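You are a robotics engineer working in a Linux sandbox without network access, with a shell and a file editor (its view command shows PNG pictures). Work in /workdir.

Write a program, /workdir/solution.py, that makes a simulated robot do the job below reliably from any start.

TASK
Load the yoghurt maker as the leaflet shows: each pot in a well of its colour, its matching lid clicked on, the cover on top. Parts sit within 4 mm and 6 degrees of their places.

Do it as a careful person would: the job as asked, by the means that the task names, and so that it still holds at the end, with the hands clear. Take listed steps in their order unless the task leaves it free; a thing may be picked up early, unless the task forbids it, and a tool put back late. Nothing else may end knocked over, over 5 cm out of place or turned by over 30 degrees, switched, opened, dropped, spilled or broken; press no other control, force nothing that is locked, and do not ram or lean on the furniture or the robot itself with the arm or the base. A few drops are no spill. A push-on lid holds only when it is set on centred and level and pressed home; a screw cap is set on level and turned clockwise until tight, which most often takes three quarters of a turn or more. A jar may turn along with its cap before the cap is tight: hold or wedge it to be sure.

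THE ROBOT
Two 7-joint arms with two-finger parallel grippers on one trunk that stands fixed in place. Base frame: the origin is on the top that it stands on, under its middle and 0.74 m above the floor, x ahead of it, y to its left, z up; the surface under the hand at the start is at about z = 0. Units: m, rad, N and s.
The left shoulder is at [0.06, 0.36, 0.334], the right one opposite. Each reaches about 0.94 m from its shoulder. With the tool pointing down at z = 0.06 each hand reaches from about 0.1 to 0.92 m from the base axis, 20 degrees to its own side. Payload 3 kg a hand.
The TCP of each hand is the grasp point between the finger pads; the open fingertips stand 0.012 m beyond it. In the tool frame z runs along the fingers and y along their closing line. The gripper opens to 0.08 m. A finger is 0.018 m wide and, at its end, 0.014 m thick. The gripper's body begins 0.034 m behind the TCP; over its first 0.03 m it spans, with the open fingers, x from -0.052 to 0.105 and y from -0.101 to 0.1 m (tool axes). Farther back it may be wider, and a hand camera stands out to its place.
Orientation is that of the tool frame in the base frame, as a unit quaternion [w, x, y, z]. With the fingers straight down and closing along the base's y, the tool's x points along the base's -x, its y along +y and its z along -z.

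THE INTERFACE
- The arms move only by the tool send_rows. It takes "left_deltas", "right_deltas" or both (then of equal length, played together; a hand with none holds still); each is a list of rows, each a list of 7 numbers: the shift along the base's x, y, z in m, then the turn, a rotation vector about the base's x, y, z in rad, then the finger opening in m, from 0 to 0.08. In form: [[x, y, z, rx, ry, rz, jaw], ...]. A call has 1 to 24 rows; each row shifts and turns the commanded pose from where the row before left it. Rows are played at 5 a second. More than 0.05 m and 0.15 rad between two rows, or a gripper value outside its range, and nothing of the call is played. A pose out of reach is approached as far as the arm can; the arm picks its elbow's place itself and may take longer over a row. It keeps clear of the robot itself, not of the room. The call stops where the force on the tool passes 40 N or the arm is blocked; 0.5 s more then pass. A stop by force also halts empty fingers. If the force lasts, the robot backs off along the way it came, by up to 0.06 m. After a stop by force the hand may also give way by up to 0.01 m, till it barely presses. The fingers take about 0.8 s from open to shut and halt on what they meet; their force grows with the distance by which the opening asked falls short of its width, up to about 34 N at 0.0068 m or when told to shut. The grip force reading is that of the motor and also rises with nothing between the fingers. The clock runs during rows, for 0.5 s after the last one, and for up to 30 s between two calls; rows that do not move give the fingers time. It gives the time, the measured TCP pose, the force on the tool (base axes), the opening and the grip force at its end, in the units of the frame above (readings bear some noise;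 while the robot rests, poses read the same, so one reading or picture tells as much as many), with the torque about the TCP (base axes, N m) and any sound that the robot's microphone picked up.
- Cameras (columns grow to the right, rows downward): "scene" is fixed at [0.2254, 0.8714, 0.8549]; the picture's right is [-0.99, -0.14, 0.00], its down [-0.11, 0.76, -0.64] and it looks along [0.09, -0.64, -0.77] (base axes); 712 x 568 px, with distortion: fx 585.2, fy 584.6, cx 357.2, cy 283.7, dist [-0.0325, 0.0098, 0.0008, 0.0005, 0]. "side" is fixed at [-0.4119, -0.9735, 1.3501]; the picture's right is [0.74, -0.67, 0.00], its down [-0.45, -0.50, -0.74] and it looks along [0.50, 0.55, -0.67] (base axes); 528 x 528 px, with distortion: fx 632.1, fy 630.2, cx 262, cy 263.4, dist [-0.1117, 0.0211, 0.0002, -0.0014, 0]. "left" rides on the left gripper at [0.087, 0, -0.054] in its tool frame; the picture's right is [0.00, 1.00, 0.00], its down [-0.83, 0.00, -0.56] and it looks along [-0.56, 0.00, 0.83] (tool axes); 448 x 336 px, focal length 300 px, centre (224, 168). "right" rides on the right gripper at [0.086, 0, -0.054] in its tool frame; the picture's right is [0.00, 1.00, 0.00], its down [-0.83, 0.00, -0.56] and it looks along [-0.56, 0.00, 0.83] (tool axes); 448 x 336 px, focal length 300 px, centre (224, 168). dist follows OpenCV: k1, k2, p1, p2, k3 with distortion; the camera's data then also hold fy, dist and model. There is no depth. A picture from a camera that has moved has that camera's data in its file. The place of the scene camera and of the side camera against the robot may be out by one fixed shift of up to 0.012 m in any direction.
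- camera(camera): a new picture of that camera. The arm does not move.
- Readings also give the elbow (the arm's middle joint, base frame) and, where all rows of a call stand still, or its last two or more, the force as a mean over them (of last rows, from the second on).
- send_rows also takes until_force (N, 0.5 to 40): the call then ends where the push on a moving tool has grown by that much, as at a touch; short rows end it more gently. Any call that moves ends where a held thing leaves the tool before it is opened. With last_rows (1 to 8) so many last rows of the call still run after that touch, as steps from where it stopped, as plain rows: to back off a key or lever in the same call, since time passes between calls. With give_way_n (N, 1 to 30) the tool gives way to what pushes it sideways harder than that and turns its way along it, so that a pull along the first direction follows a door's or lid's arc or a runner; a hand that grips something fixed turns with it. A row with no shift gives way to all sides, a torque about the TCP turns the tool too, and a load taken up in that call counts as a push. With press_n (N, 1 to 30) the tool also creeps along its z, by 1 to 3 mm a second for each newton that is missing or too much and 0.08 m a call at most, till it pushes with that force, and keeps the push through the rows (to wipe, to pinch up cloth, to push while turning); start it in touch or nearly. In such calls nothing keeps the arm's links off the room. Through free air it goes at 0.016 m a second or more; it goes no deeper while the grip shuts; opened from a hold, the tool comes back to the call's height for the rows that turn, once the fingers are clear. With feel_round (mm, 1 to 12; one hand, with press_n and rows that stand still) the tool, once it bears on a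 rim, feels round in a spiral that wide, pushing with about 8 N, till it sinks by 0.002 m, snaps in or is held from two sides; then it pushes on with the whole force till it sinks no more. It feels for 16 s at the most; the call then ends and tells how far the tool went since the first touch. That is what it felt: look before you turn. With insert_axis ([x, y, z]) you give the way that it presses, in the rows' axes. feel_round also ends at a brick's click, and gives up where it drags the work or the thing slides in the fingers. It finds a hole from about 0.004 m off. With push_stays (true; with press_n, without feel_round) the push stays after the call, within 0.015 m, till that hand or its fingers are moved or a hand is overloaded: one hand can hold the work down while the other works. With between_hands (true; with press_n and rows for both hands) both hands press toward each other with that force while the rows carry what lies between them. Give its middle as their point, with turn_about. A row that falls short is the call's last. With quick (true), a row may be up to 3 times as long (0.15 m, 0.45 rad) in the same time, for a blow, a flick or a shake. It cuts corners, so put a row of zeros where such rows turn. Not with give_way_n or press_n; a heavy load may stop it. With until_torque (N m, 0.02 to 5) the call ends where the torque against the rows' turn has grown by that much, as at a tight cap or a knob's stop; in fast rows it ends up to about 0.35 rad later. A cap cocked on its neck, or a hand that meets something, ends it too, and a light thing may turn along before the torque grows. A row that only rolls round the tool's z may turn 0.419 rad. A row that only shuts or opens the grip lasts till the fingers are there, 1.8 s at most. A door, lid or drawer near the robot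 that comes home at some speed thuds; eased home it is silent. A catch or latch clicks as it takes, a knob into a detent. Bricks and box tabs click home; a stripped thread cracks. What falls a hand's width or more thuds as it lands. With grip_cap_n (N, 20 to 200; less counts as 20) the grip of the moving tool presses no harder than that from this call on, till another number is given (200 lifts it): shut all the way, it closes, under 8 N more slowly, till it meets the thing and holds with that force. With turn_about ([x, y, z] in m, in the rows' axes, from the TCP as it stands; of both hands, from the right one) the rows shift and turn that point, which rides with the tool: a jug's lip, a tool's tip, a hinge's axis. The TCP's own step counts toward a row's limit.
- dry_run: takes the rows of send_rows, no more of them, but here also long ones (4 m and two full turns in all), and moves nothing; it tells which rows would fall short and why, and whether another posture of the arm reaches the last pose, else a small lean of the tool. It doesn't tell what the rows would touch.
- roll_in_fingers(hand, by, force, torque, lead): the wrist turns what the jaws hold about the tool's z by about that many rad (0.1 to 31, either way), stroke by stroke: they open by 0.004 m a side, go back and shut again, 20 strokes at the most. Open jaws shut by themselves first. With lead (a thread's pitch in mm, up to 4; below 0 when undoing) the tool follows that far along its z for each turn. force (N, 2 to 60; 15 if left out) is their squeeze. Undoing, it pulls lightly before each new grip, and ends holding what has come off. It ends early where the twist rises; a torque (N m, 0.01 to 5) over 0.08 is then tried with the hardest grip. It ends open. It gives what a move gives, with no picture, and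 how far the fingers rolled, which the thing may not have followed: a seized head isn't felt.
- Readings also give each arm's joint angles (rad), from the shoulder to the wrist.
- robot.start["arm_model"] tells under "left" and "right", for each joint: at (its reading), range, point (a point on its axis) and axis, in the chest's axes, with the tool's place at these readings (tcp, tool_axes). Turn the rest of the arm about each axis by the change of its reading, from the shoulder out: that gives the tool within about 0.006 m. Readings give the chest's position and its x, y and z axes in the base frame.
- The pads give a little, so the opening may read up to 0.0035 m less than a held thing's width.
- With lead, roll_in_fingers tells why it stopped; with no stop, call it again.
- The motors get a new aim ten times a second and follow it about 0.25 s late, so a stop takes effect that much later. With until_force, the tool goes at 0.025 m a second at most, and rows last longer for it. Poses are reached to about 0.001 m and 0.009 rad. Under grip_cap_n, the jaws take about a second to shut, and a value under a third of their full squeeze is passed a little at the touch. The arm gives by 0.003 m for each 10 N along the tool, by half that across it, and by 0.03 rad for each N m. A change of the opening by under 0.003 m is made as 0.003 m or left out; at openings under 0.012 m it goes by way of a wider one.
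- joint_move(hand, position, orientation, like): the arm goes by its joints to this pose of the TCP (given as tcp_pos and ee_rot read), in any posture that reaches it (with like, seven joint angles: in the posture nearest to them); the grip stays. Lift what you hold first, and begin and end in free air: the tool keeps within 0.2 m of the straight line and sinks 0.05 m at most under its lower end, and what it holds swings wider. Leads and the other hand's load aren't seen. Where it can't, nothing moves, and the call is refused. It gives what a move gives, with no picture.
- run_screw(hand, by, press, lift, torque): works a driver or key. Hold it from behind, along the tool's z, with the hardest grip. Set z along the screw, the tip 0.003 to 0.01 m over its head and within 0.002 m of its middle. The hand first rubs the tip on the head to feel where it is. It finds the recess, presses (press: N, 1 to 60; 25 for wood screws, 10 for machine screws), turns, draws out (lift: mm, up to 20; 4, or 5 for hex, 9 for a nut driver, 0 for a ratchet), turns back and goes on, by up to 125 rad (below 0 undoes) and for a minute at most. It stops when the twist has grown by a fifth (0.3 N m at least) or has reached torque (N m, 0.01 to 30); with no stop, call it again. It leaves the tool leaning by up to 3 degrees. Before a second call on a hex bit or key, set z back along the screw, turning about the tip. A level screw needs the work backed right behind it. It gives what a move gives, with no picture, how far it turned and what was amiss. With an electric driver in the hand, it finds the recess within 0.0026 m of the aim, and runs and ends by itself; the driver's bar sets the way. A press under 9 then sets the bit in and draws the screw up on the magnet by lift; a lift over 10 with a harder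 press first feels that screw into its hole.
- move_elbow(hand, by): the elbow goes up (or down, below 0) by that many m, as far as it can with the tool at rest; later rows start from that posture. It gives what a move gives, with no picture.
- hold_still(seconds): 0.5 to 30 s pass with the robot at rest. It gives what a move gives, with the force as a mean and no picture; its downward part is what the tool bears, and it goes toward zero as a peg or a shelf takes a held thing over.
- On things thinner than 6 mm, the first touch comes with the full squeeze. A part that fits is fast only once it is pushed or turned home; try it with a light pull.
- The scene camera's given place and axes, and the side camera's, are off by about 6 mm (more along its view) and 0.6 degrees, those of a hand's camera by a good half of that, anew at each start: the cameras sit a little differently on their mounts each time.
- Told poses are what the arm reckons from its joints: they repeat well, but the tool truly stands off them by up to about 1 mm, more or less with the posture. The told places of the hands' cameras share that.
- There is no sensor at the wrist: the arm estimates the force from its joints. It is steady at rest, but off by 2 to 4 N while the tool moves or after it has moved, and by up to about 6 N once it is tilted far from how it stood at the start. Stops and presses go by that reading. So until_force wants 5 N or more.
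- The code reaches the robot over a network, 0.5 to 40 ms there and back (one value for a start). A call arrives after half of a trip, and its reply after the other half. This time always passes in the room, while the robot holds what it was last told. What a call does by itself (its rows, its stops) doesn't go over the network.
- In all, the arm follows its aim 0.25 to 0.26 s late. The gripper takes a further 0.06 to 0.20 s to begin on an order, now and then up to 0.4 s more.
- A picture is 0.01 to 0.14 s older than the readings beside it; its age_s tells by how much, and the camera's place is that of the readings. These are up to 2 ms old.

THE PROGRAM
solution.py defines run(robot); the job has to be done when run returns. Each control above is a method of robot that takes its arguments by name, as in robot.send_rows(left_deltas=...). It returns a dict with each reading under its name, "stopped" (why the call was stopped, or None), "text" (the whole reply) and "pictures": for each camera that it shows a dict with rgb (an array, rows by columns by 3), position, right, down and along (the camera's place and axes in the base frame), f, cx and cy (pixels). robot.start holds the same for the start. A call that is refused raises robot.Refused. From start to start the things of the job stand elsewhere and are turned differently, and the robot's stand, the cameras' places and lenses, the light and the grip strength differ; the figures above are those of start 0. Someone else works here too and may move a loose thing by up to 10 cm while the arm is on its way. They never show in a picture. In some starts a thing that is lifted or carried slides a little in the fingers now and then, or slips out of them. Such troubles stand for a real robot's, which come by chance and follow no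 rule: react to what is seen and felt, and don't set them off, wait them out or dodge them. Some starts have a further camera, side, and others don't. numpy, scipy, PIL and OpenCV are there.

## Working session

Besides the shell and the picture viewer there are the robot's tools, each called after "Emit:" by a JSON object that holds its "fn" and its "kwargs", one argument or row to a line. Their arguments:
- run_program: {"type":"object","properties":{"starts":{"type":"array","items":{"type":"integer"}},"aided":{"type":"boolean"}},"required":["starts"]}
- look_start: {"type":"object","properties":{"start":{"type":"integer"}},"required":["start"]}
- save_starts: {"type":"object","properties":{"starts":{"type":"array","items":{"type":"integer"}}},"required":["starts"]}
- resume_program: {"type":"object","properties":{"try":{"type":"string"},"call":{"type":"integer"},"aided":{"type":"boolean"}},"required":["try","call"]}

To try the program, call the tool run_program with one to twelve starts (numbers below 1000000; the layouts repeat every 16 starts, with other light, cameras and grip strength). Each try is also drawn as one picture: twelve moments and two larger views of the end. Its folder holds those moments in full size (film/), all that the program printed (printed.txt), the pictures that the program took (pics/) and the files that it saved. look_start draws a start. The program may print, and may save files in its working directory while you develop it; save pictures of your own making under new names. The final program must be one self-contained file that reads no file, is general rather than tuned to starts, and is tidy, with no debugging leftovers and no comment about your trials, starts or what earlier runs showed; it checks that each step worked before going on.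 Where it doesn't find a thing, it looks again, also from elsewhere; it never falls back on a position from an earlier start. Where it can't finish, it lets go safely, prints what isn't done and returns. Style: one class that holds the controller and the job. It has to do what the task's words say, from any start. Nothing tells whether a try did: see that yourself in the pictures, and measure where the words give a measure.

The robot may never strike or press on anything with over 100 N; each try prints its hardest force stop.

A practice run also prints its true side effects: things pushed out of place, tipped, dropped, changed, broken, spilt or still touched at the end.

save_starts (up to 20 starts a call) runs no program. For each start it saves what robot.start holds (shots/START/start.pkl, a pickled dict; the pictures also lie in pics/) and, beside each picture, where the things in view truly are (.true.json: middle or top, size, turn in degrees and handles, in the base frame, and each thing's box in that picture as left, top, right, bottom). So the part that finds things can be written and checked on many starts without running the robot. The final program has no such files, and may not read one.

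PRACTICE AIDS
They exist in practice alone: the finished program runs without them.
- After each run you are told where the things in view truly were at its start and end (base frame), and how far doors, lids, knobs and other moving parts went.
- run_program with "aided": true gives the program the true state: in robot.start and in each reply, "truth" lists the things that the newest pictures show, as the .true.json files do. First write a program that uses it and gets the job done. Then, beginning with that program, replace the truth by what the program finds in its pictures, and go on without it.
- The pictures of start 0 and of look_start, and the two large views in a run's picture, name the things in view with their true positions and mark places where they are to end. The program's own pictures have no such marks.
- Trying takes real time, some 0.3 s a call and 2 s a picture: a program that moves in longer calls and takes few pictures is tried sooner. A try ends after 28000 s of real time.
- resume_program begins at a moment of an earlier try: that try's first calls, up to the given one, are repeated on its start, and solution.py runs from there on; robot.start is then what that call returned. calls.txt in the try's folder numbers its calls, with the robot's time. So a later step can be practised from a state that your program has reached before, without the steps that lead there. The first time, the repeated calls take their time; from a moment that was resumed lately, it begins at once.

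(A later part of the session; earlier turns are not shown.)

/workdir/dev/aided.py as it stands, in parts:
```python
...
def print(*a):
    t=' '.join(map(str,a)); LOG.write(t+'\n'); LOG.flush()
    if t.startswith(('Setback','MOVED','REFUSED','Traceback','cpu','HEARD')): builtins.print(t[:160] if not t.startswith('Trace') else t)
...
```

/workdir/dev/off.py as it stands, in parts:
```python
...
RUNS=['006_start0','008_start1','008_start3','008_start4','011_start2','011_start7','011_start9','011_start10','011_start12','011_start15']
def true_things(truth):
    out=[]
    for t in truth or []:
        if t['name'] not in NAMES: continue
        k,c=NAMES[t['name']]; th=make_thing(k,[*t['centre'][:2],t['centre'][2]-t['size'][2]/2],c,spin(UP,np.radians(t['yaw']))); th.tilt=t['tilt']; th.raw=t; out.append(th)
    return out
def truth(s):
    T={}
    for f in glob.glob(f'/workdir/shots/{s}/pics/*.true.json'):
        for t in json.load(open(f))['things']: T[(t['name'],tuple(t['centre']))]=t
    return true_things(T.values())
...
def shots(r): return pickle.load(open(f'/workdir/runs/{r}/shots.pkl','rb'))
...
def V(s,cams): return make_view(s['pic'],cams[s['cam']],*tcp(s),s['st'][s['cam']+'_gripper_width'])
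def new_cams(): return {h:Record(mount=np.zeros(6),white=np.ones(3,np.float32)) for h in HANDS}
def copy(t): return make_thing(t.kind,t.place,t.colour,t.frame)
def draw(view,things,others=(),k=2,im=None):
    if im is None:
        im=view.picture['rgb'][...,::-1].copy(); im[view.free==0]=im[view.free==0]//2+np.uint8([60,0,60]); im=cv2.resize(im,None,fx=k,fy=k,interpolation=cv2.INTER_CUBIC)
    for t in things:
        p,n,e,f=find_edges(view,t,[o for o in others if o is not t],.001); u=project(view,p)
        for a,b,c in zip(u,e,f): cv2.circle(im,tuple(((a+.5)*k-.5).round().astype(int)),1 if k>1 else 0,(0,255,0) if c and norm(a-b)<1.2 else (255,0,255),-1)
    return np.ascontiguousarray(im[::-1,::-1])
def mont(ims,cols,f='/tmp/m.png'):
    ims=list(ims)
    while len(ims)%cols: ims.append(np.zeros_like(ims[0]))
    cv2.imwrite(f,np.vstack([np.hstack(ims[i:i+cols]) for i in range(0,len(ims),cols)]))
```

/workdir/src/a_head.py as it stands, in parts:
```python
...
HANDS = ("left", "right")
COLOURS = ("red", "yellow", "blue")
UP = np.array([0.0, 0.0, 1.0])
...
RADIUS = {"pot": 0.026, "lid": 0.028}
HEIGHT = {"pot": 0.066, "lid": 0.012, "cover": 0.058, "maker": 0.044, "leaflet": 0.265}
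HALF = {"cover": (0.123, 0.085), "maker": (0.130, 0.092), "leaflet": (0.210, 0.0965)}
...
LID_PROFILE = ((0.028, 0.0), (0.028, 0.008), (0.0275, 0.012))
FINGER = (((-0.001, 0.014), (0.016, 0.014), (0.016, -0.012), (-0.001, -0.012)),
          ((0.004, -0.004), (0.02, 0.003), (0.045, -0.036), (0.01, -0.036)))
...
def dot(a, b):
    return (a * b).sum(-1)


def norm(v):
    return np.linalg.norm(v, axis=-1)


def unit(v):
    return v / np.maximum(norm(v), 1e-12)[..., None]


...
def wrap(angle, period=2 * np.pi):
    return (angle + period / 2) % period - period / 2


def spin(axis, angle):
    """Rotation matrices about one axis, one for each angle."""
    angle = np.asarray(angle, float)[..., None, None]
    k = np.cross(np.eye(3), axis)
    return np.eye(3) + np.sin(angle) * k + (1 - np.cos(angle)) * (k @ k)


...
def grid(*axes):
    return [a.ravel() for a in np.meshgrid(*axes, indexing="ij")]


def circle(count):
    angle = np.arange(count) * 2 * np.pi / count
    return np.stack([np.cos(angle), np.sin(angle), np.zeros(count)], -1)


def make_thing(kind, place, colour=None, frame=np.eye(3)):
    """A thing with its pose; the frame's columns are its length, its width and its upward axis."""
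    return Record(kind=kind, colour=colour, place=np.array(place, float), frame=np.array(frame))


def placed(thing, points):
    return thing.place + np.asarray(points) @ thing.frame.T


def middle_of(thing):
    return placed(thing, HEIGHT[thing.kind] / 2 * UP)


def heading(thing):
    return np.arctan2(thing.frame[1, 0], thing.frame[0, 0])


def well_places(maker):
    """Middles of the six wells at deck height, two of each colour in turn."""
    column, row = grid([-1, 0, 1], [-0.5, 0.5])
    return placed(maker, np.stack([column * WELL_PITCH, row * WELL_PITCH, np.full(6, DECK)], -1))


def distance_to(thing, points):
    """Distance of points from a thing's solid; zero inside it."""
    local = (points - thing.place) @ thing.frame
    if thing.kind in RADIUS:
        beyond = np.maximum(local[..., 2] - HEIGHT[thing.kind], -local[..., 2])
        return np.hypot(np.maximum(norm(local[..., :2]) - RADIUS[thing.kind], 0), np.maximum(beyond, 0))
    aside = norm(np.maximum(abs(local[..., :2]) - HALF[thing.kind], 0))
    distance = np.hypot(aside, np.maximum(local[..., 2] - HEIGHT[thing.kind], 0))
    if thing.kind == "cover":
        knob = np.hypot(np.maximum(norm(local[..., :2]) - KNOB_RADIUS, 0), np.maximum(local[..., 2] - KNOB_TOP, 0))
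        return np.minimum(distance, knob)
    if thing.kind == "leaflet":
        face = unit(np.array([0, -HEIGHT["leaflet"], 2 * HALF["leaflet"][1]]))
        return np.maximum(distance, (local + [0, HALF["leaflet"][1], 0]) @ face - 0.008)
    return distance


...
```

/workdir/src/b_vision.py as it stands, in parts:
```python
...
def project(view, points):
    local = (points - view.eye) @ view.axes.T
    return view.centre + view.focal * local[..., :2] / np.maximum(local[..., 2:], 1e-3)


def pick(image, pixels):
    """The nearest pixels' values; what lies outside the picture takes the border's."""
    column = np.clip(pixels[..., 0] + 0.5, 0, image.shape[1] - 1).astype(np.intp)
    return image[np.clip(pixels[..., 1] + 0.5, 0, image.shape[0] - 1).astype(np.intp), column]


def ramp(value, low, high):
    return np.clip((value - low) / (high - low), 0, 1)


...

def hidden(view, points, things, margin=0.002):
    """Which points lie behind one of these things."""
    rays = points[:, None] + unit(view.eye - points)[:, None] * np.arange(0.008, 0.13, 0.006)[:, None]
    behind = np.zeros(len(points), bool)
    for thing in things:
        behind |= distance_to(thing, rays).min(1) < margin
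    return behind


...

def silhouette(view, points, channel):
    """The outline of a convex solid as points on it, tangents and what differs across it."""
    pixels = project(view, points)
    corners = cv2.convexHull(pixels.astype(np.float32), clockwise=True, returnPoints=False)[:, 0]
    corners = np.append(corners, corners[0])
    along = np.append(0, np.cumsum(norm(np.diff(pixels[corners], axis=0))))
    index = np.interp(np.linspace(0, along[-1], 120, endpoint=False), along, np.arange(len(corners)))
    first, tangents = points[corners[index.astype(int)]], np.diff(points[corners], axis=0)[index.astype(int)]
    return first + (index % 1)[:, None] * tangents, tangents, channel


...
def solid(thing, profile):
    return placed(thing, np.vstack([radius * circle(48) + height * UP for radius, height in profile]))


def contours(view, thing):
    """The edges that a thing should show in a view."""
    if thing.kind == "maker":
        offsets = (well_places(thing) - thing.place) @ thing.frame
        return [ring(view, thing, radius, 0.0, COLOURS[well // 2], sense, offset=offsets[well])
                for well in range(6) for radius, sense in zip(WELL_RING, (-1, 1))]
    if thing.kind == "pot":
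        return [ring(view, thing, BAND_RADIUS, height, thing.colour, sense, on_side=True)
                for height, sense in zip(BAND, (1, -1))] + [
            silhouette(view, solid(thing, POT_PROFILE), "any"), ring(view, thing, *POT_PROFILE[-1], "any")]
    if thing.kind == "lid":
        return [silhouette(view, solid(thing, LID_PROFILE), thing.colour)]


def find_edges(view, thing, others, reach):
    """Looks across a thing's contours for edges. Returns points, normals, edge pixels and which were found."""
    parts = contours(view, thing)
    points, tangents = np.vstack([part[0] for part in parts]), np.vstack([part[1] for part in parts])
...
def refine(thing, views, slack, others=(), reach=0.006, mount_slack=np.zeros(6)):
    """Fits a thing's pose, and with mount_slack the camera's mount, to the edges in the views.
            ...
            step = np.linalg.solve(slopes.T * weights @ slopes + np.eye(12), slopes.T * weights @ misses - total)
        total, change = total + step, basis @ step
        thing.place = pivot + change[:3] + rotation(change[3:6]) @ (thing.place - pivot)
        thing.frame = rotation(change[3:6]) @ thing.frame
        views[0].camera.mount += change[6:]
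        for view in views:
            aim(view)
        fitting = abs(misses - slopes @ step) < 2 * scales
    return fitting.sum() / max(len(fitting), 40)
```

```bash
cd /workdir; python3 - <<'E'
import re
s=open('/workdir/src/a_head.py').read()
s=re.sub(r'WELL_RING = .*\n.*\n.*\n.*\n','''WELL_RING = (0.0271, 0.0319)
BAND, BAND_RADIUS = (0.0278, 0.0531), 0.0263
POT_PROFILE = ((0.023, 0.0), (0.0261, 0.0034), (0.0261, 0.0556), (0.0245, 0.0642), (0.023, 0.066))
LID_PROFILE = ((0.0278, 0.0), (0.028, 0.0112))
''',s)
open('/workdir/src/a_head.py','w').write(s)
E
cat > dev/t_wb.py <<'E'
exec(open('/workdir/dev/off.py').read())
ch=lambda a:np.array([np.log(a[0]/a[1]),np.log(a[2]/a[1])])
D=[]
for r in RUNS:
    S=shots(r); cams=new_cams()
    for h in HANDS:
        vs=[V(s,cams) for s in S[:8] if s['cam']==h]
        x,y=grid(np.arange(.15,.5,.005),np.arange(-.5,.5,.005)); P=np.stack([x,y,0*x],1)
        px=np.vstack([pick(v.rgb,project(v,P))[pick(v.free,project(v,P))>0] for v in vs]); tab=np.median(px,0)
        al=np.vstack([v.rgb[::2,::2].reshape(-1,3) for v in vs]); al=al[al.max(1)<245]; mn=al.min(1)
        w=np.median(al[mn>np.percentile(mn,95)],0)
        f=np.vstack([v.rgb[310:333].reshape(-1,3)[v.free[310:333].ravel()==0] for v in vs]); f=f[f.max(1)<245]; f=np.median(f[f.min(1)>np.percentile(f.min(1),70)],0)
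        D.append(np.r_[ch(tab)-ch(w),ch(tab)-ch(f),ch(tab)]); print(r,h[0],tab.round(),w.round(),f.round(),D[-1].round(2))
print(np.mean(D,0).round(3),np.std(D,0).round(3))
E
python3 dev/t_wb.py
```

```text
006_start0 l [77. 86. 69.] [188. 183. 170.] [176. 175. 166.] [-0.14 -0.15 -0.12 -0.17 -0.11 -0.22]
006_start0 r [73. 86. 71.] [141. 145. 140.] [153. 157. 154.] [-0.14 -0.17 -0.14 -0.18 -0.16 -0.2 ]
008_start1 l [77. 90. 77.] [202. 207. 202.] [170. 178. 178.] [-0.13 -0.13 -0.11 -0.16 -0.16 -0.16]
008_start1 r [68. 83. 71.] [158. 162. 159.] [165. 171. 175.] [-0.17 -0.14 -0.16 -0.17 -0.19 -0.15]
008_start3 l [67. 78. 68.] [165. 168. 168.] [153. 158. 162.] [-0.14 -0.14 -0.12 -0.17 -0.15 -0.14]
008_start3 r [ 84. 103.  91.] [162. 169. 169.] [184. 197. 205.] [-0.17 -0.13 -0.14 -0.17 -0.21 -0.13]
008_start4 l [ 86. 107.  92.] [198. 206. 204.] [192. 202. 205.] [-0.18 -0.14 -0.17 -0.16 -0.22 -0.15]
008_start4 r [106. 125. 105.] [185. 190. 184.] [205. 208. 207.] [-0.14 -0.14 -0.15 -0.17 -0.16 -0.17]
011_start2 l [74. 86. 73.] [206. 206. 201.] [178. 183. 183.] [-0.16 -0.14 -0.13 -0.17 -0.16 -0.17]
011_start2 r [67. 79. 67.] [143. 146. 144.] [166. 168. 169.] [-0.14 -0.16 -0.15 -0.18 -0.16 -0.17]
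011_start7 l [67. 80. 66.] [167. 169. 164.] [154. 160. 159.] [-0.17 -0.15 -0.14 -0.18 -0.18 -0.18]
011_start7 r [74. 82. 69.] [162. 162. 156.] [165. 166. 161.] [-0.11 -0.14 -0.11 -0.15 -0.11 -0.18]
011_start9 l [ 95. 109.  90.] [227. 225. 218.] [220. 221. 218.] [-0.15 -0.16 -0.13 -0.18 -0.14 -0.19]
011_start9 r [101. 117. 100.] [182. 186. 186.] [201. 205. 205.] [-0.13 -0.16 -0.13 -0.16 -0.15 -0.16]
011_start10 l [82. 89. 70.] [213. 205. 192.] [191. 183. 174.] [-0.13 -0.18 -0.13 -0.19 -0.09 -0.24]
011_start10 r [80. 90. 72.] [170. 164. 151.] [192. 192. 188.] [-0.15 -0.15 -0.12 -0.21 -0.12 -0.23]
011_start12 l [68. 80. 63.] [187. 189. 178.] [178. 183. 175.] [-0.14 -0.17 -0.12 -0.18 -0.15 -0.23]
011_start12 r [78. 90. 70.] [146. 150. 135.] [196. 195. 188.] [-0.11 -0.14 -0.15 -0.21 -0.14 -0.24]
011_start15 l [73. 85. 73.] [188. 191. 187.] [183. 188. 188.] [-0.15 -0.14 -0.13 -0.16 -0.16 -0.16]
011_start15 r [96. 92. 69.] [176. 147. 127.] [225. 187. 167.] [-0.13 -0.14 -0.14 -0.17  0.05 -0.28]
[-0.143 -0.148 -0.134 -0.174 -0.144 -0.188] [0.019 0.013 0.015 0.015 0.054 0.041]
```

```bash
cd /workdir; python3 - <<'E'
s=open('/workdir/src/b_vision.py').read()
s=s.replace('''def hidden(view''','''def tints(rgb):
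    """Red against green and blue against green, as logarithms."""
    level = np.log(rgb + 3)
    return level[..., 0] - level[..., 1], level[..., 2] - level[..., 1]


def balance(camera, views):
    """Learns what white and the table look like to a camera from its views of the table."""
    pixels = np.vstack([view.rgb[::2, ::2].reshape(-1, 3) for view in views])
    pixels = pixels[pixels.max(1) < 245]
    white = np.median(pixels[pixels.min(1) >= np.percentile(pixels.min(1), 95)], 0)
    x, y = grid(np.arange(0.15, 0.5, 0.005), np.arange(-0.5, 0.5, 0.005))
    spots = [project(view, np.stack([x, y, 0 * x], 1)) for view in views]
    table = np.vstack([pick(view.rgb, spot)[pick(view.free, spot) > 0] for view, spot in zip(views, spots)])
    camera.white = white / white.mean()
    camera.table = np.median(table, 0) / camera.white


def class_maps(view):
    """How much each pixel looks like each colour, like the table, or like neither."""
    rgb = cv2.GaussianBlur(view.rgb, (0, 0), 0.7) / view.camera.white
    (red, blue), (table_red, table_blue) = tints(rgb), tints(view.camera.table)
    maps = {"red": ramp(red, 0.3, 0.55) * ramp(blue, -0.45, -0.25), "yellow": ramp(-blue, 0.4, 0.65),
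            "blue": ramp(blue - red, 0.25, 0.45),
            "table": 1 - ramp(np.hypot(red - table_red, blue - table_blue), 0.04, 0.11)}
    maps["plain"] = 1 - np.max([maps[colour] for colour in COLOURS], 0)
    maps["pale"] = maps["plain"] * (1 - maps["table"])
    return maps


def hidden(view''')
open('/workdir/src/b_vision.py','w').write(s)
E
cat >> dev/off.py <<'E'
def cams_for(r,S,cal=True):
    cams=new_cams(); M=pickle.load(open('/workdir/dev/mounts.pkl','rb'))
    for h in HANDS:
        if cal and r in M: cams[h].mount=M[r][h].copy()
        balance(cams[h],[V(s,cams) for s in S[:8] if s['cam']==h])
    return cams
E
cat > dev/t_maps.py <<'E'
exec(open('/workdir/dev/off.py').read())
ims=[]
for r,i in [('011_start15',0),('011_start15',6),('011_start12',1),('011_start12',3),('011_start9',5),('008_start4',6),('011_start10',3),('006_start0',6),('008_start1',1)]:
    S=shots(r); cams=cams_for(r,S); v=V(S[i],cams); m=class_maps(v)
    im=m['red'][...,None]*[0,0,255]+m['yellow'][...,None]*[0,255,255]+m['blue'][...,None]*[255,80,0]+m['pale'][...,None]*[220,220,220]
    ims.append(np.clip(im,0,255).astype(np.uint8)[::-1,::-1])
mont(ims,3)
E
python3 dev/t_maps.py
```

```text
(no output)
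```

View /tmp/m.png

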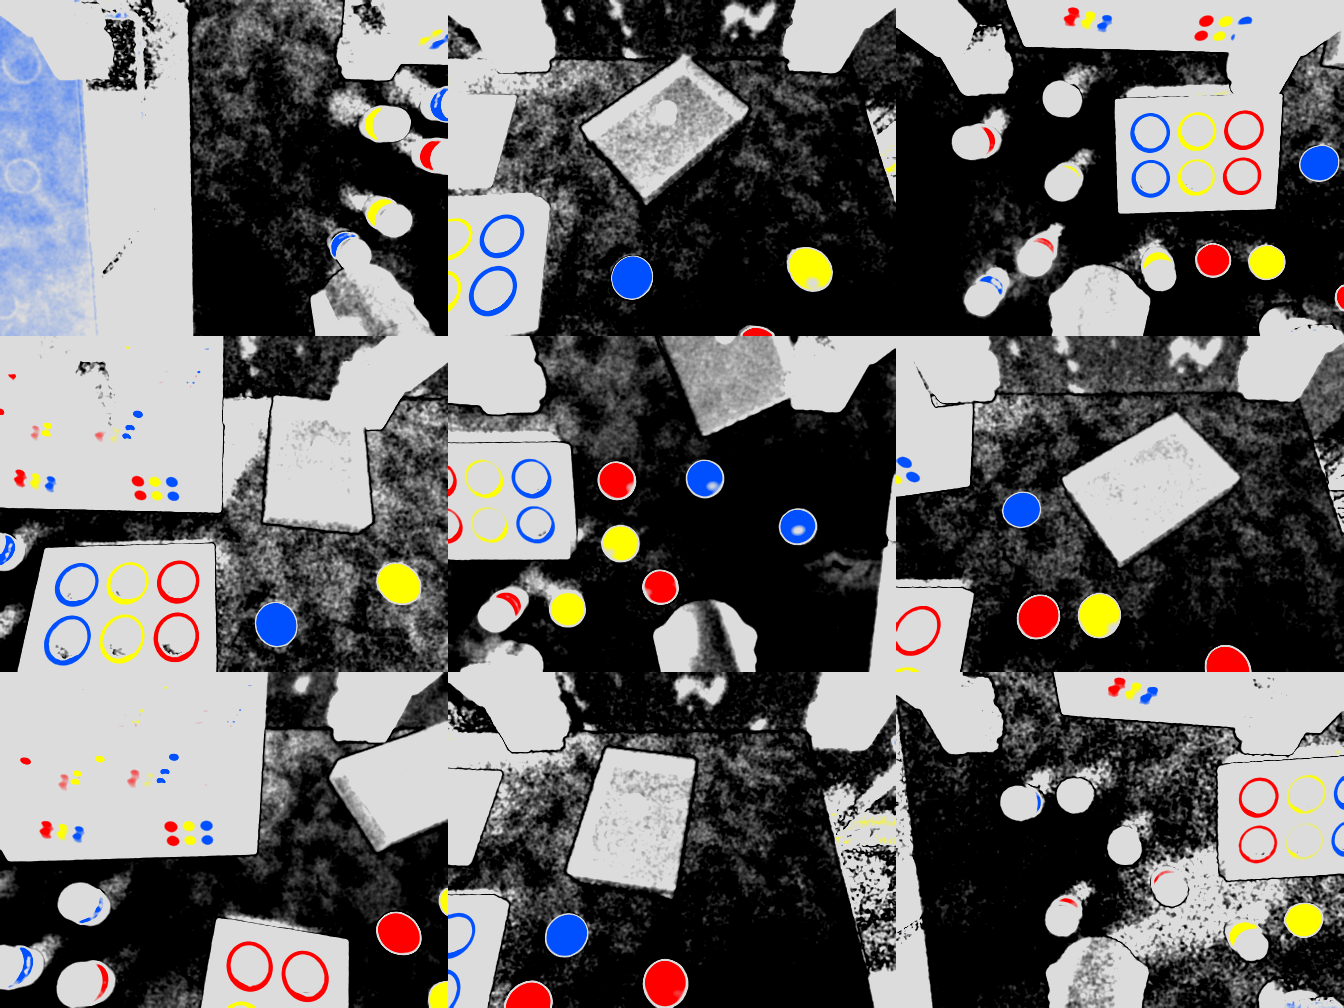

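```bash
cd /workdir; python3 - <<'E'
s=open('/workdir/src/b_vision.py').read()
a=s.index('def class_maps'); b=s.index('def hidden(view')
s=s[:a]+'''def class_maps(view):
    """How much each pixel looks like each colour, like a pale or a bright thing, or like the table."""
    rgb = cv2.GaussianBlur(view.rgb, (0, 0), 0.7) / view.camera.white
    (red, blue), (table_red, table_blue) = tints(rgb), tints(view.camera.table)
    level = cv2.boxFilter(rgb.mean(2), -1, (3, 3))
    maps = {"red": ramp(red, 0.25, 0.5) * ramp(blue, -0.45, -0.25), "yellow": ramp(-blue, 0.35, 0.6),
            "blue": ramp(blue - red, 0.2, 0.4)}
    maps["plain"] = 1 - np.max([maps[colour] for colour in COLOURS], 0)
    other = ramp(np.hypot(red - table_red, blue - table_blue), 0.04, 0.11)
    maps["pale"] = maps["plain"] * other
    maps["ground"] = 1 - other * ramp(level / view.camera.table.mean(), 0.6, 0.9)
    maps["bright"] = maps["pale"] * ramp(level / view.camera.table.mean(), 0.95, 1.3)
    maps["spot"] = maps["plain"] * ramp(level / cv2.blur(level, (61, 61)), 1.1, 1.35)
    maps["no spot"] = 1 - maps["spot"]
    for colour in COLOURS:
        maps["near " + colour] = cv2.dilate(maps[colour], np.ones((5, 5)))
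    return maps


'''+s[b:]
s=s.replace('''        return [silhouette(view, solid(thing, LID_PROFILE), thing.colour)]
''','''        return [silhouette(view, solid(thing, LID_PROFILE), thing.colour)]
    if thing.kind == "cover":
        box = np.vstack([rectangle(*COVER_PROFILE[0]), rectangle(*COVER_PROFILE[1])])
        return [silhouette(view, solid(thing, KNOB_PROFILE), "bright", 60), silhouette(view, placed(thing, box), "any")]
    return [silhouette(view, placed(thing, on_leaflet(rectangle(*LEAFLET_FACE))), "bright")]
''')
s=s.replace("def silhouette(view, points, channel):","def silhouette(view, points, channel, count=120):").replace("along[-1], 120,","along[-1], count,")
s=s.replace("fitting.sum() / max(len(fitting), 40)","fitting.sum() / max(len(fitting), 70 if thing.kind == 'lid' else 100)")
s+='''

# ---------------------------------------------------------------- searching a picture

def marks_of(kind, colour):
    """Groups of points on and around a thing, with their normals and the class that they should show."""
    around = circle(12)
    disc = np.vstack([around, 0.5 * around[::2], [0, 0, 0]])
    if kind == "lid":
        return [(0.023 * disc + 0.012 * UP, UP, colour), (0.038 * around + 0.006 * UP, UP, "plain")]
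    if kind == "pot":
        band = np.vstack([0.026 * around + z * UP for z in (0.033, 0.04, 0.048)])
        rest = np.vstack([0.018 * disc + 0.066 * UP, *[0.026 * around + z * UP for z in (0.008, 0.018, 0.06)]])
        return [(band, np.tile(around, (3, 1)), colour),
                (rest, np.vstack([np.tile(UP, (len(disc), 1)), np.tile(around, (3, 1))]), "pale")]
    if kind == "maker":
        wells = well_places(make_thing(kind, np.zeros(3))).reshape(3, 2, 1, 3)
        return [((pair + 0.0295 * circle(8)).reshape(-1, 3), UP, "near " + name) for pair, name in zip(wells, COLOURS)]
    if kind == "cover":
        return [(0.009 * disc + 0.078 * UP, UP, "spot"), (0.04 * around + 0.068 * UP, UP, "no spot"),
                (rectangle(0.11, 0.072, 0.03, 5), UP, "pale"), (rectangle(0.145, 0.107, 0.03, 5), UP, "ground")]
    half, slope = LEAFLET_FACE
    foot = np.stack(grid(np.linspace(-half, half, 12), [-slope], [0]), 1) * [0.95, 1, 1]
    sides = np.stack(grid([-half, half], np.linspace(-0.95, -0.5, 4) * slope, [0]), 1)
    return [(on_leaflet(foot * [1, 0.9, 1]), UP, "bright"), (on_leaflet(foot) - [0, 0.012, 0], UP, "ground"),
            (on_leaflet(sides * [0.94, 1, 1]), UP, "bright"), (on_leaflet(sides * [1.06, 1, 1]), UP, "ground")]


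def search(view, maps, kind, colour, middles, frames, least=0.3):
    """The few poses, among these middles and frames, in which a thing best fits a view; best first."""
    groups, found = marks_of(kind, colour), []
    if kind in RADIUS:
        middles = middles[pick(view.free, project(view, middles)) > 0]
    for frame in frames:
        places = (middles - HEIGHT[kind] / 2 * frame[:, 2]).astype(np.float32)
        scores = np.ones(len(places))
        for points, normals, name in groups:
            pixels = project(view, places[:, None] + points @ frame.T)
            facing = unit(view.eye - places) @ frame @ np.broadcast_to(normals, points.shape).T
            weights = pick(view.free, pixels) * ramp(facing, 0.1, 0.4)
            needed = len(points) * (0.4 if normals is UP else 0.15)
            scores *= dot(weights, pick(maps[name], pixels)) / np.maximum(weights.sum(1), needed)
            places, scores = places[scores > least], scores[scores > least]
        found += [(scores[index], places[index], frame) for index in np.argsort(-scores)[:150]]
    things = []
    for score, place, frame in sorted(found, key=lambda entry: -entry[0]):
        thing = make_thing(kind, place, colour, frame)
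        thing.score = score
        if len(things) < 4 and all(norm(middle_of(thing) - middle_of(other)) > 0.035 for other in things):
            things.append(thing)
    return things
'''
open('/workdir/src/b_vision.py','w').write(s)
s=open('/workdir/src/a_head.py').read()
s=s.replace('''FINGER =''','''KNOB_PROFILE = ((0.014, 0.058), (0.014, 0.080))
COVER_PROFILE = ((0.123, 0.085, 0.0), (0.123, 0.085, 0.057))
LEAFLET_FACE = (0.21, 0.16)
FINGER =''')
s=s.replace('''def make_thing(''','''def rectangle(half_length, half_width, height=0.0, count=1):
    """Points round a level rectangle, so many on each side."""
    corners = np.array([[x * half_length, y * half_width, height] for x, y in ((1, 1), (-1, 1), (-1, -1), (1, -1))])
    return np.linspace(corners, np.roll(corners, -1, 0), count, endpoint=False).reshape(-1, 3)


def on_leaflet(points):
    """Turns points of the leaflet's face, from its middle, into the leaflet's frame."""
    return (points + [0, LEAFLET_FACE[1], 0]) @ spin(np.array([1.0, 0, 0]), LEAFLET_LEAN).T - [0, HALF["leaflet"][1], -0.003]


def make_thing(''')
s=s.replace("LEAFLET_FACE = (0.21, 0.16)","LEAFLET_FACE, LEAFLET_LEAN = (0.21, 0.16), 0.96")
open('/workdir/src/a_head.py','w').write(s)
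E
cat > dev/t_show.py <<'E'
exec(open('/workdir/dev/off.py').read())
ims=[]
for r,i in [('011_start12',2),('011_start12',3),('011_start12',94),('011_start15',6)]:
    S=shots(r); cams=cams_for(r,S); v=V(S[i],cams); T=[t for t in true_things(S[i]['truth']) if t.kind in('cover','leaflet')]
    print([t.raw for t in T])
    ims.append(draw(v,T,k=1.5))
mont(ims,2)
E
python3 dev/t_show.py
```

```text
[{'name': 'clear cover', 'centre': [0.599, -0.114, 0.04], 'size': [0.246, 0.17, 0.08], 'yaw': 173.0, 'tilt': 0, 'foot_top_z': [0.0, 0.08]}, {'name': 'leaflet', 'centre': [0.611, 0.264, 0.133], 'size': [0.42, 0.193, 0.265], 'yaw': -92.0, 'tilt': 0, 'foot_top_z': [0.0, 0.265]}]
[{'name': 'clear cover', 'centre': [0.599, -0.114, 0.04], 'size': [0.246, 0.17, 0.08], 'yaw': 173.0, 'tilt': 0, 'foot_top_z': [0.0, 0.08]}]
[{'name': 'clear cover', 'centre': [0.599, -0.114, 0.04], 'size': [0.246, 0.17, 0.08], 'yaw': 173.0, 'tilt': 0, 'foot_top_z': [0.0, 0.08]}, {'name': 'leaflet', 'centre': [0.611, 0.264, 0.133], 'size': [0.42, 0.193, 0.265], 'yaw': -92.0, 'tilt': 0, 'foot_top_z': [0.0, 0.265]}]
[{'name': 'clear cover', 'centre': [0.59, -0.292, 0.04], 'size': [0.246, 0.17, 0.08], 'yaw': -48.0, 'tilt': 0, 'foot_top_z': [0.0, 0.08]}]
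```

View /tmp/m.png

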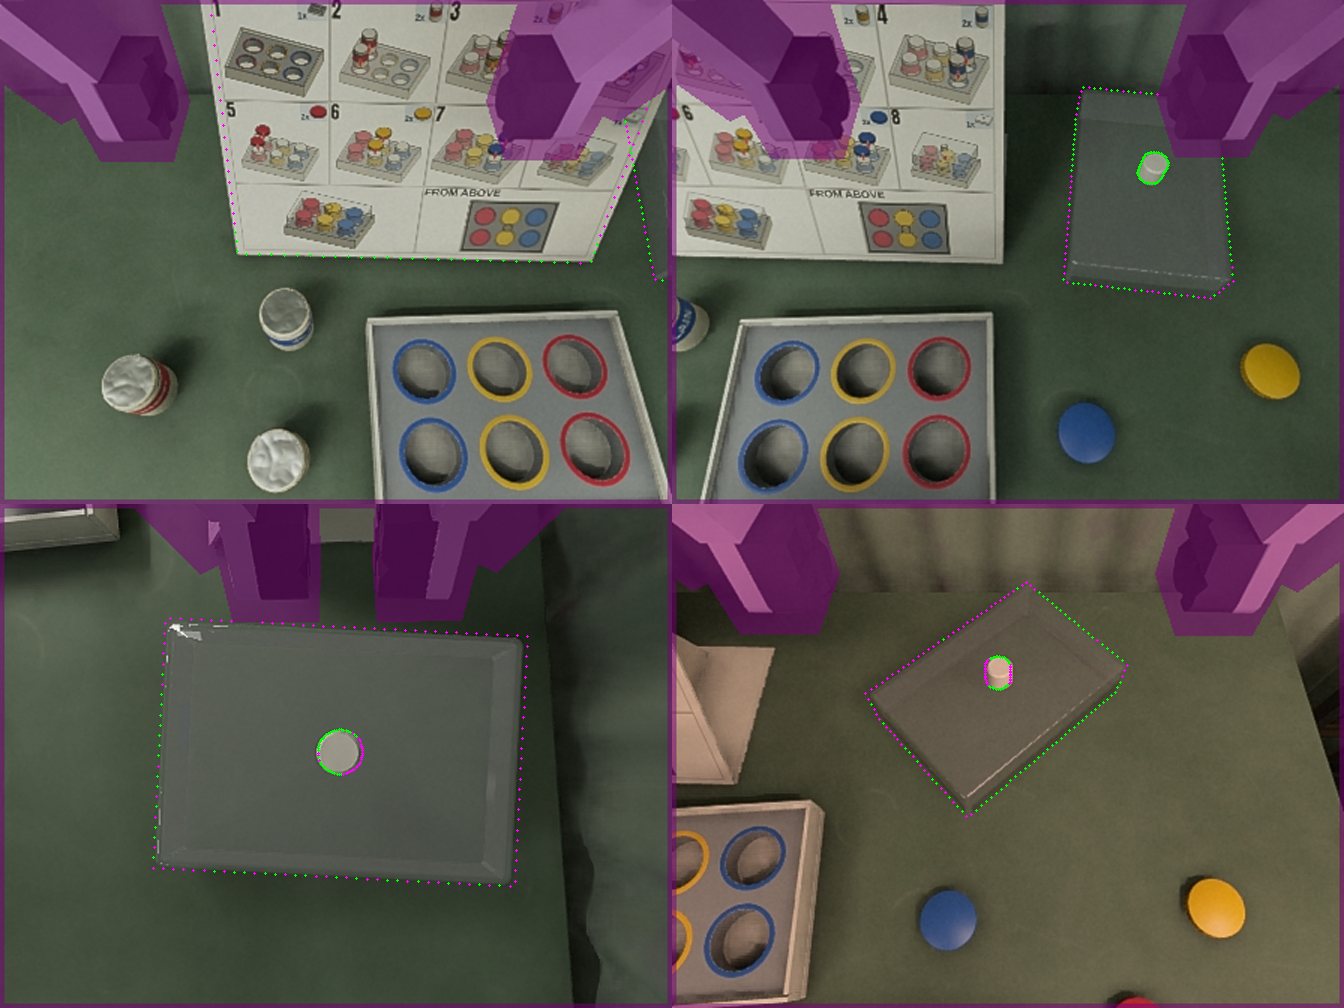

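```bash
cd /workdir; cat > dev/t_geo3.py <<'E'
exec(open('/workdir/dev/off.py').read())
from scipy.optimize import minimize
items={'cover':[],'leaflet':[]}
for r in RUNS:
    S=shots(r); cams=cams_for(r,S)
    for i,s in enumerate(S):
        if s['cam'] not in HANDS: continue
        for t in true_things(s['truth']):
            if t.kind=='cover' and t.place[2]<.002 and (s['name']=='cover' or i==6 or (s['name']=='hover' and s['kind']=='cover')): items['cover'].append((V(s,cams),t,s['name'],r))
            if t.kind=='leaflet' and i in(2,3): items['leaflet'].append((V(s,cams),t,s['name'],r))
def cost(kind,sl):
    c=[]
    for v,t,_,_ in items[kind]:
        m=copy(t); refine(m,[v],sl,reach=.004); p,n,e,f=find_edges(v,m,[],.004); d=abs(dot(n,e-project(v,p))); c.append(np.where(f,np.minimum(d,2.5),2.5).mean())
    return np.mean(c)
def scan(name,kind,sl,setter,x,steps):
    x=np.array(x); setter(x); best=cost(kind,sl)
    for k in (2,1,.5):
        for i in range(len(x)):
            for sg in(1,-1):
                while True:
                    y=x.copy(); y[i]+=sg*k*steps[i]; setter(y); c=cost(kind,sl)
                    if c>=best-1e-3: break
                    x,best=y,c
    setter(x); print(name,x.round(4),best)
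def sc(x):
    global COVER_PROFILE,KNOB_PROFILE
    COVER_PROFILE=((x[0],x[0]-.038,0.),(x[0],x[0]-.038,x[1])); KNOB_PROFILE=((x[2],x[3]),(x[2],x[4]))
def sl_(x):
    global LEAFLET_LEAN; LEAFLET_LEAN=x[0]
scan('cover','cover',[.002,.002,0,0,0,.02],sc,[.123,.053,.014,.058,.08],[.0005,.001,.0002,.001,.0005])
scan('leaf','leaflet',[.002,.002,0,0,0,.02],sl_,[.96],[.02])
for v,t,n,r in items['cover']:
    m=copy(t); s=refine(m,[v],[.01,.01,0,0,0,.1],reach=.006); print(r,n,'%.2f'%s,((m.place-t.place)*1e3).round(1)[:2],'%.1f'%np.degrees(wrap(heading(m)-heading(t))))
E
time python3 dev/t_geo3.py
```

```text
cover [0.1218 0.0555 0.0137 0.057  0.0792] 0.5197980014815382
leaf [1.06] 0.23899850462631078
006_start0 survey 0.91 [ 0.1 -0.5] 0.7
006_start0 hover 0.88 [ 0.3 -1.3] 0.6
008_start1 survey 0.89 [-2.2 -1.1] 0.0
008_start1 cover 0.86 [-0.5 -0.8] 0.1
008_start1 cover 0.82 [-0.7  0.8] 0.1
008_start1 hover 0.89 [-1.2 -1.4] -0.3
008_start3 survey 0.94 [-2.7  0.5] -0.4
008_start4 survey 0.94 [-1.6  1. ] 0.3
011_start2 survey 0.89 [ 1.7 -1.9] -0.6
011_start2 cover 0.86 [1.2 0.1] -0.5
011_start2 cover 0.92 [0.7 0.7] -0.4
011_start2 hover 0.98 [ 0.5 -0.4] -0.6
011_start7 survey 0.93 [-0.7  2.2] 0.1
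011_start7 cover 0.79 [0.1 1.9] -0.0
011_start7 cover 0.72 [0.3 2. ] -0.4
011_start7 hover 0.98 [-0.6  1.9] 0.2
011_start9 survey 0.92 [-2.8  1.2] 0.1
011_start9 cover 0.78 [-1.3  0.2] 0.2
011_start9 cover 0.80 [-1.8  1.4] 0.1
011_start9 hover 0.85 [-2.2  0.1] -0.7
011_start10 survey 0.98 [-0.1 -0.3] 0.3
011_start10 cover 0.84 [ 1.3 -0.3] 0.4
011_start10 cover 0.86 [ 1.2 -0.3] 0.4
011_start10 hover 0.95 [ 0.3 -0.8] 0.3
011_start12 survey 0.82 [-2.1 -0.7] -0.1
011_start12 cover 0.87 [-1.1 -0.1] 0.0
011_start12 cover 0.92 [-1.3  0.5] 0.1
011_start12 hover 0.94 [-2.3 -0.5] 0.2
011_start15 survey 0.94 [ 0.1 -2.1] 0.1
011_start15 cover 0.87 [-0.1 -1.1] -0.1
011_start15 cover 0.82 [ 0.5 -1.8] -0.1
011_start15 hover 0.98 [-0.6 -1.8] -0.0
real	0m13.809s
user	0m13.829s
sys	0m0.176s
```

```bash
cd /workdir; python3 - <<'E'
import re
s=open('/workdir/src/a_head.py').read()
s=re.sub(r'KNOB_PROFILE = .*\n.*\n.*\n','''KNOB_PROFILE = ((0.0137, 0.057), (0.0137, 0.0792))
COVER_PROFILE = ((0.1218, 0.0838, 0.0), (0.1218, 0.0838, 0.0555))
LEAFLET_FACE, LEAFLET_LEAN = (0.21, 0.151), 1.06
''',s)
s=s.replace('face = unit(np.array([0, -HEIGHT["leaflet"], 2 * HALF["leaflet"][1]]))','face = np.array([0, -np.sin(LEAFLET_LEAN), np.cos(LEAFLET_LEAN)])')
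s=s.replace("@ face - 0.008)","@ face - 0.004)")
open('/workdir/src/a_head.py','w').write(s)
E
cat > dev/t_find.py <<'E'
exec(open('/workdir/dev/off.py').read())
x,y=grid(np.arange(0.0,.76,.005),np.arange(-.8,.8,.005)); G=np.stack([x,y,0*x],1)
kinds=sys.argv[1:]
FR={'maker':spin(UP,np.radians(np.arange(0,360,5))),'cover':spin(UP,np.radians(np.arange(0,180,10))),'leaflet':spin(UP,np.radians(np.arange(-130,-49,4))),'pot':[np.eye(3)],'lid':[np.eye(3)]}
for r in RUNS:
    S=shots(r); cams=cams_for(r,S,cal='maker' not in kinds); vs=[V(s,cams) for s in S[:8]]; ms=[class_maps(v) for v in vs]
    T=[]
    for s in S[:8]: T+=[t for t in true_things(s['truth']) if all(norm(t.place-u.place)>.003 for u in T)]
    for kind in kinds:
        t0=time.time(); out=[]
        for colour in (COLOURS if kind in RADIUS else [None]):
            for k,(v,m) in enumerate(zip(vs,ms)):
                for th in search(v,m,kind,colour,G+HEIGHT[kind]/2*UP,FR[kind]):
                    sh=refine(th,[v],[.01,.01,0,0,0,.1*(kind not in RADIUS)],reach=.01)
                    t=min([t for t in T if (t.kind,t.colour)==(kind,colour)],key=lambda t:norm(t.place-th.place))
                    out.append((id(t) if norm(t.place-th.place)<.015 else 0,th.score,sh,k,norm(t.place-th.place),th))
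        good=[sorted([o for o in out if o[0]==id(t)],key=lambda o:-o[1]*o[2]) for t in T if t.kind==kind]
        bad=sorted([o for o in out if o[0]==0],key=lambda o:-o[1]*o[2])
        print(r[9:].rjust(2),kind,'%.1fs'%(time.time()-t0),' '.join('%d:%.2f/%.2f(%.0f)'%(len(g),g[0][1],g[0][2],g[0][4]*1e3) if g else 'MISS' for g in good),'| false',len(bad),' '.join('%.2f/%.2f v%d %s'%(o[1],o[2],o[3],o[5].place[:2].round(2)) for o in bad[:2]))
E
python3 dev/t_find.py pot lid; python3 dev/t_find.py maker cover leaflet
```

```text
 0 pot 1.4s 3:0.88/0.92(2) 1:0.72/0.93(1) 2:0.84/0.92(2) 2:0.71/0.93(2) 2:0.71/0.94(2) 2:0.50/0.93(2) | false 48 0.89/0.69 v4 [0.36 0.17] 0.76/0.68 v1 [0.36 0.18]
 0 lid 0.8s 5:1.00/1.00(0) 4:1.00/1.00(1) 2:1.00/0.84(0) 3:0.98/0.97(0) 3:1.00/1.00(0) 4:1.00/1.00(1) | false 28 0.69/0.68 v4 [0.25 0.4 ] 0.60/0.47 v4 [0.4  0.38]
 1 pot 1.3s 1:0.70/0.87(0) 1:0.78/0.93(0) 3:0.94/0.92(1) 2:0.95/0.92(2) 1:0.57/0.96(1) 3:0.44/0.92(0) | false 48 0.83/0.63 v3 [ 0.39 -0.05] 0.58/0.65 v5 [ 0.39 -0.06]
 1 lid 0.7s 2:1.00/0.95(1) 4:1.00/1.00(1) 3:1.00/0.99(2) 4:1.00/1.00(1) 2:1.00/0.97(2) 3:1.00/1.00(2) | false 32 0.88/0.85 v0 [0.24 0.23] 0.43/0.60 v4 [0.19 0.41]
 3 pot 1.4s 3:0.59/0.93(2) MISS 3:0.81/0.93(1) 3:0.96/0.95(1) 3:0.70/0.93(2) 2:0.66/0.92(2) | false 43 0.73/0.68 v3 [ 0.38 -0.05] 0.66/0.63 v5 [ 0.38 -0.07]
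 3 lid 0.7s 3:1.00/1.00(2) 3:1.00/1.00(2) 3:1.00/0.93(1) 5:1.00/1.00(1) 3:1.00/1.00(1) 3:1.00/1.00(2) | false 29 0.83/0.70 v4 [0.17 0.42] 0.50/0.91 v3 [0.3  0.36]
 4 pot 1.2s 3:0.57/0.95(1) 3:0.81/0.95(1) 3:0.90/0.88(1) 3:0.64/0.88(1) 3:0.97/0.96(1) 2:0.88/0.95(2) | false 41 0.53/0.60 v4 [0.17 0.05] 0.52/0.61 v4 [ 0.17 -0.02]
 4 lid 0.7s 3:0.99/0.95(1) 4:1.00/1.00(1) 2:0.99/0.94(1) 5:1.00/1.00(1) 4:1.00/1.00(2) 3:1.00/0.90(1) | false 29 0.75/0.81 v0 [0.17 0.23] 0.55/0.39 v6 [0.58 0.1 ]
 2 pot 1.2s 3:0.95/0.92(2) 1:0.59/0.92(1) 1:0.79/0.95(1) 3:0.94/0.97(2) 2:0.79/0.92(1) 3:0.91/0.94(2) | false 42 0.72/0.70 v1 [0.35 0.19] 0.64/0.73 v4 [0.35 0.18]
 2 lid 0.8s 4:1.00/1.00(1) 3:1.00/1.00(1) 3:0.99/0.98(1) 4:1.00/1.00(1) 2:1.00/0.83(1) 5:1.00/1.00(1) | false 34 0.62/0.77 v0 [0.12 0.23] 0.52/0.76 v5 [0.11 0.08]
 7 pot 1.4s 2:0.83/0.97(1) 2:0.89/0.92(1) 4:0.62/0.96(1) 3:0.96/0.93(0) 3:0.92/0.96(0) 3:0.90/0.95(0) | false 48 0.72/0.67 v4 [ 0.37 -0.19] 0.64/0.71 v6 [ 0.37 -0.2 ]
 7 lid 0.8s 2:1.00/0.90(1) 3:1.00/0.99(1) 2:1.00/0.89(1) 2:1.00/0.92(1) 3:1.00/1.00(1) 3:1.00/0.93(2) | false 42 0.53/0.57 v5 [0.11 0.04] 0.50/0.56 v1 [0.11 0.01]
 9 pot 1.3s 3:0.80/0.93(1) 3:0.89/0.91(1) 3:0.85/0.98(2) 3:0.73/0.94(1) 1:0.64/0.93(1) 2:0.72/0.95(1) | false 42 0.74/0.63 v3 [ 0.36 -0.07] 0.56/0.74 v4 [ 0.28 -0.07]
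 9 lid 0.7s 3:0.99/1.00(3) 4:1.00/1.00(2) 2:1.00/0.88(2) 2:0.97/1.00(3) 3:0.96/1.00(3) 4:1.00/0.98(3) | false 23 0.47/0.63 v5 [0.12 0.01] 0.46/0.48 v1 [ 0.13 -0.01]
10 pot 1.3s 2:0.62/0.94(1) 3:0.91/0.97(1) 2:0.61/0.95(1) 2:0.93/0.92(2) 2:0.46/0.96(0) 3:0.77/0.88(1) | false 44 0.54/0.61 v6 [ 0.3  -0.07] 0.52/0.59 v3 [ 0.3  -0.06]
10 lid 0.7s 2:1.00/0.97(2) 4:1.00/1.00(1) 4:0.99/1.00(1) 4:1.00/1.00(1) 3:1.00/1.00(2) 2:1.00/0.87(0) | false 25 0.86/0.64 v0 [0.4  0.23] 0.32/0.82 v3 [0.31 0.36]
12 pot 1.4s 2:0.68/0.93(0) 1:0.75/0.91(1) 3:0.93/0.98(1) 1:0.84/0.95(1) 2:0.68/0.89(1) MISS | false 56 0.85/0.66 v1 [0.38 0.13] 0.79/0.69 v2 [0.38 0.2 ]
12 lid 0.8s 2:1.00/0.87(0) 2:1.00/0.89(0) 3:1.00/0.95(1) 4:1.00/1.00(0) 2:1.00/0.88(0) 5:1.00/1.00(0) | false 44 0.61/0.54 v0 [0.14 0.25] 0.44/0.57 v4 [0.13 0.27]
15 pot 1.4s 2:0.80/0.94(0) 3:0.91/0.97(1) 3:0.96/0.93(2) 3:0.98/0.98(2) 3:0.95/0.92(2) 3:0.76/1.00(2) | false 44 0.78/0.60 v3 [ 0.39 -0.04] 0.67/0.68 v5 [ 0.39 -0.06]
15 lid 0.7s 2:1.00/1.00(1) 3:1.00/1.00(1) 3:1.00/0.95(2) 3:0.97/1.00(2) 2:1.00/0.82(1) 5:1.00/1.00(1) | false 33 0.85/0.73 v0 [0.42 0.24] 0.73/0.74 v4 [0.17 0.43]
 0 maker 28.1s 4:1.00/0.94(2) | false 1 0.48/0.94 v3 [0.24 0.1 ]
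 0 cover 8.8s 3:0.88/0.94(5) | false 26 0.46/0.67 v1 [0.32 0.09] 0.51/0.46 v4 [0.05 0.31]
 0 leaflet 6.8s 4:0.75/0.47(1) | false 19 0.49/0.22 v5 [ 0.55 -0.11] 0.35/0.18 v2 [0.36 0.19]
 1 maker 26.1s 3:1.00/1.00(2) | false 1 0.89/0.92 v3 [0.28 0.02]
 1 cover 8.5s 2:0.73/0.94(3) | false 29 0.64/0.36 v5 [0.35 0.02] 0.46/0.47 v3 [0.31 0.3 ]
 1 leaflet 7.0s 4:0.80/0.51(2) | false 19 0.41/0.24 v1 [0.34 0.05] 0.59/0.14 v2 [0.37 0.12]
 3 maker 27.3s 3:0.99/0.97(4) | false 1 1.00/0.98 v3 [0.27 0.03]
 3 cover 8.4s 3:0.93/0.98(3) | false 29 0.46/0.52 v5 [0.34 0.03] 0.49/0.46 v1 [0.04 0.43]
 3 leaflet 6.5s 4:0.86/0.47(2) | false 17 0.50/0.13 v1 [ 0.33 -0.06] 0.44/0.14 v2 [0.4  0.05]
 4 maker 24.2s 3:0.76/1.00(4) | false 2 0.46/1.00 v5 [0.24 0.1 ] 0.38/1.00 v1 [ 0.24 -0.06]
 4 cover 8.2s 2:0.91/0.93(6) | false 26 0.58/0.49 v5 [0.27 0.01] 0.53/0.46 v1 [ 0.22 -0.02]
 4 leaflet 6.3s 4:0.98/0.50(3) | false 20 0.77/0.13 v5 [0.19 0.14] 0.55/0.15 v1 [ 0.19 -0.11]
 2 maker 27.4s 4:0.98/1.00(3) | false 1 0.48/1.00 v3 [0.24 0.1 ]
 2 cover 8.3s 2:0.89/0.80(4) | false 28 0.52/0.57 v1 [0.31 0.1 ] 0.46/0.47 v3 [0.32 0.3 ]
 2 leaflet 6.0s 4:0.93/0.67(3) | false 18 0.43/0.17 v1 [0.57 0.41] 0.44/0.15 v2 [0.37 0.23]
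 7 maker 27.8s 4:1.00/1.00(1) | false 2 1.00/1.00 v3 [ 0.25 -0.12] 1.00/1.00 v6 [ 0.25 -0.12]
 7 cover 9.3s 1:0.43/0.93(3) | false 30 0.52/0.50 v3 [0.3  0.28] 0.56/0.46 v1 [0.17 0.66]
 7 leaflet 7.0s 4:0.80/0.46(6) | false 20 0.72/0.27 v4 [ 0.32 -0.2 ] 0.51/0.19 v3 [ 0.37 -0.08]
 9 maker 29.2s 3:0.98/1.00(2) | false 1 0.48/1.00 v3 [0.24 0.  ]
 9 cover 9.5s 1:0.78/0.92(3) | false 28 0.66/0.48 v1 [0.32 0.05] 0.54/0.42 v0 [0.42 0.76]
 9 leaflet 6.9s 4:0.96/0.53(2) | false 17 0.45/0.20 v1 [0.31 0.14] 0.46/0.19 v3 [ 0.37 -0.07]
10 maker 28.4s 3:0.87/1.00(5) | false 1 0.60/0.93 v5 [0.25 0.06]
10 cover 9.2s 2:0.96/0.87(7) | false 30 0.54/0.49 v5 [0.29 0.01] 0.57/0.47 v4 [0.32 0.35]
10 leaflet 7.6s 4:0.98/0.48(5) | false 20 0.56/0.15 v2 [0.34 0.27] 0.62/0.13 v5 [0.2  0.11]
12 maker 28.6s 4:1.00/0.90(4) | false 2 1.00/0.88 v2 [0.27 0.2 ] 1.00/0.86 v3 [0.27 0.19]
12 cover 9.3s 2:0.87/0.75(4) | false 29 0.48/0.59 v4 [0.34 0.27] 0.52/0.47 v4 [0.34 0.21]
12 leaflet 7.3s 3:0.96/0.46(4) | false 18 0.77/0.21 v4 [0.33 0.27] 0.66/0.20 v1 [0.33 0.13]
15 maker 28.4s 3:1.00/1.00(2) | false 1 0.93/0.95 v3 [0.28 0.02]
15 cover 8.9s 2:0.89/0.91(4) | false 26 0.72/0.55 v1 [0.35 0.02] 0.71/0.50 v1 [0.35 0.07]
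15 leaflet 6.7s 4:0.81/0.54(4) | false 20 0.55/0.16 v1 [ 0.35 -0.05] 0.35/0.23 v3 [ 0.33 -0.07]
```

```bash
cd /workdir; cat > dev/t_cover.py <<'E'
exec(open('/workdir/dev/off.py').read())
A=[t for s in range(16) for t in truth(s)]
for k in('pot','lid','cover','maker','leaflet'):
    P=np.array([t.place for t in A if t.kind==k]); print(k,len(P),P.min(0)[:2].round(2),P.max(0)[:2].round(2))
for r in ('008_start3','011_start12'):
    S=shots(r); cams=cams_for(r,S); vs=[V(s,cams) for s in S[:8]]
    for t in truth(int(r.split('start')[1])):
        if t.kind=='pot': print(r,t.colour,t.place[:2],[int(np.degrees(np.arccos(unit(v.eye-middle_of(t))[2]))) for v in vs if pick(v.free,project(v,middle_of(t)))>0])
im=np.zeros((440,900,3),np.uint8)
f=lambda p:(int(450-p[1]*500),int(420-p[0]*500))
for t in A:
    if t.kind in RADIUS: cv2.circle(im,f(t.place),4,(255,255,255) if t.kind=='pot' else (0,200,255),-1)
    else: cv2.polylines(im,[np.array([f(p) for p in placed(t,rectangle(*HALF[t.kind]))])],True,{'cover':(0,255,0),'maker':(255,100,0),'leaflet':(100,100,255)}[t.kind])
for y in(-.36,.36): cv2.circle(im,f((.06,y)),50,(128,128,128),2)
cv2.imwrite('/tmp/m.png',im)
E
python3 dev/t_cover.py
```

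```text
pot 96 [ 0.08 -0.18] [0.46 0.69]
lid 96 [ 0.03 -0.7 ] [0.56 0.19]
cover 16 [ 0.48 -0.47] [ 0.62 -0.11]
maker 16 [ 0.23 -0.15] [0.36 0.21]
leaflet 16 [ 0.58 -0.02] [0.62 0.43]
008_start3 red [0.421 0.236] [9, 20, 26, 24]
008_start3 red [0.283 0.483] [20, 22, 15]
008_start3 yellow [0.323 0.234] [12, 15, 22, 25]
008_start3 yellow [0.301 0.344] [31, 11, 1, 33, 35]
008_start3 blue [0.184 0.399] [32, 25]
008_start3 blue [0.134 0.196] [31, 33]
011_start12 red [0.366 0.554] [8, 25, 23]
011_start12 red [0.171 0.462] [29, 28]
011_start12 yellow [0.141 0.253] [42, 28, 35]
011_start12 yellow [0.299 0.413] [25, 15, 6]
011_start12 blue [0.099 0.557] [32, 38]
011_start12 blue [0.432 0.411] [10, 16]
```

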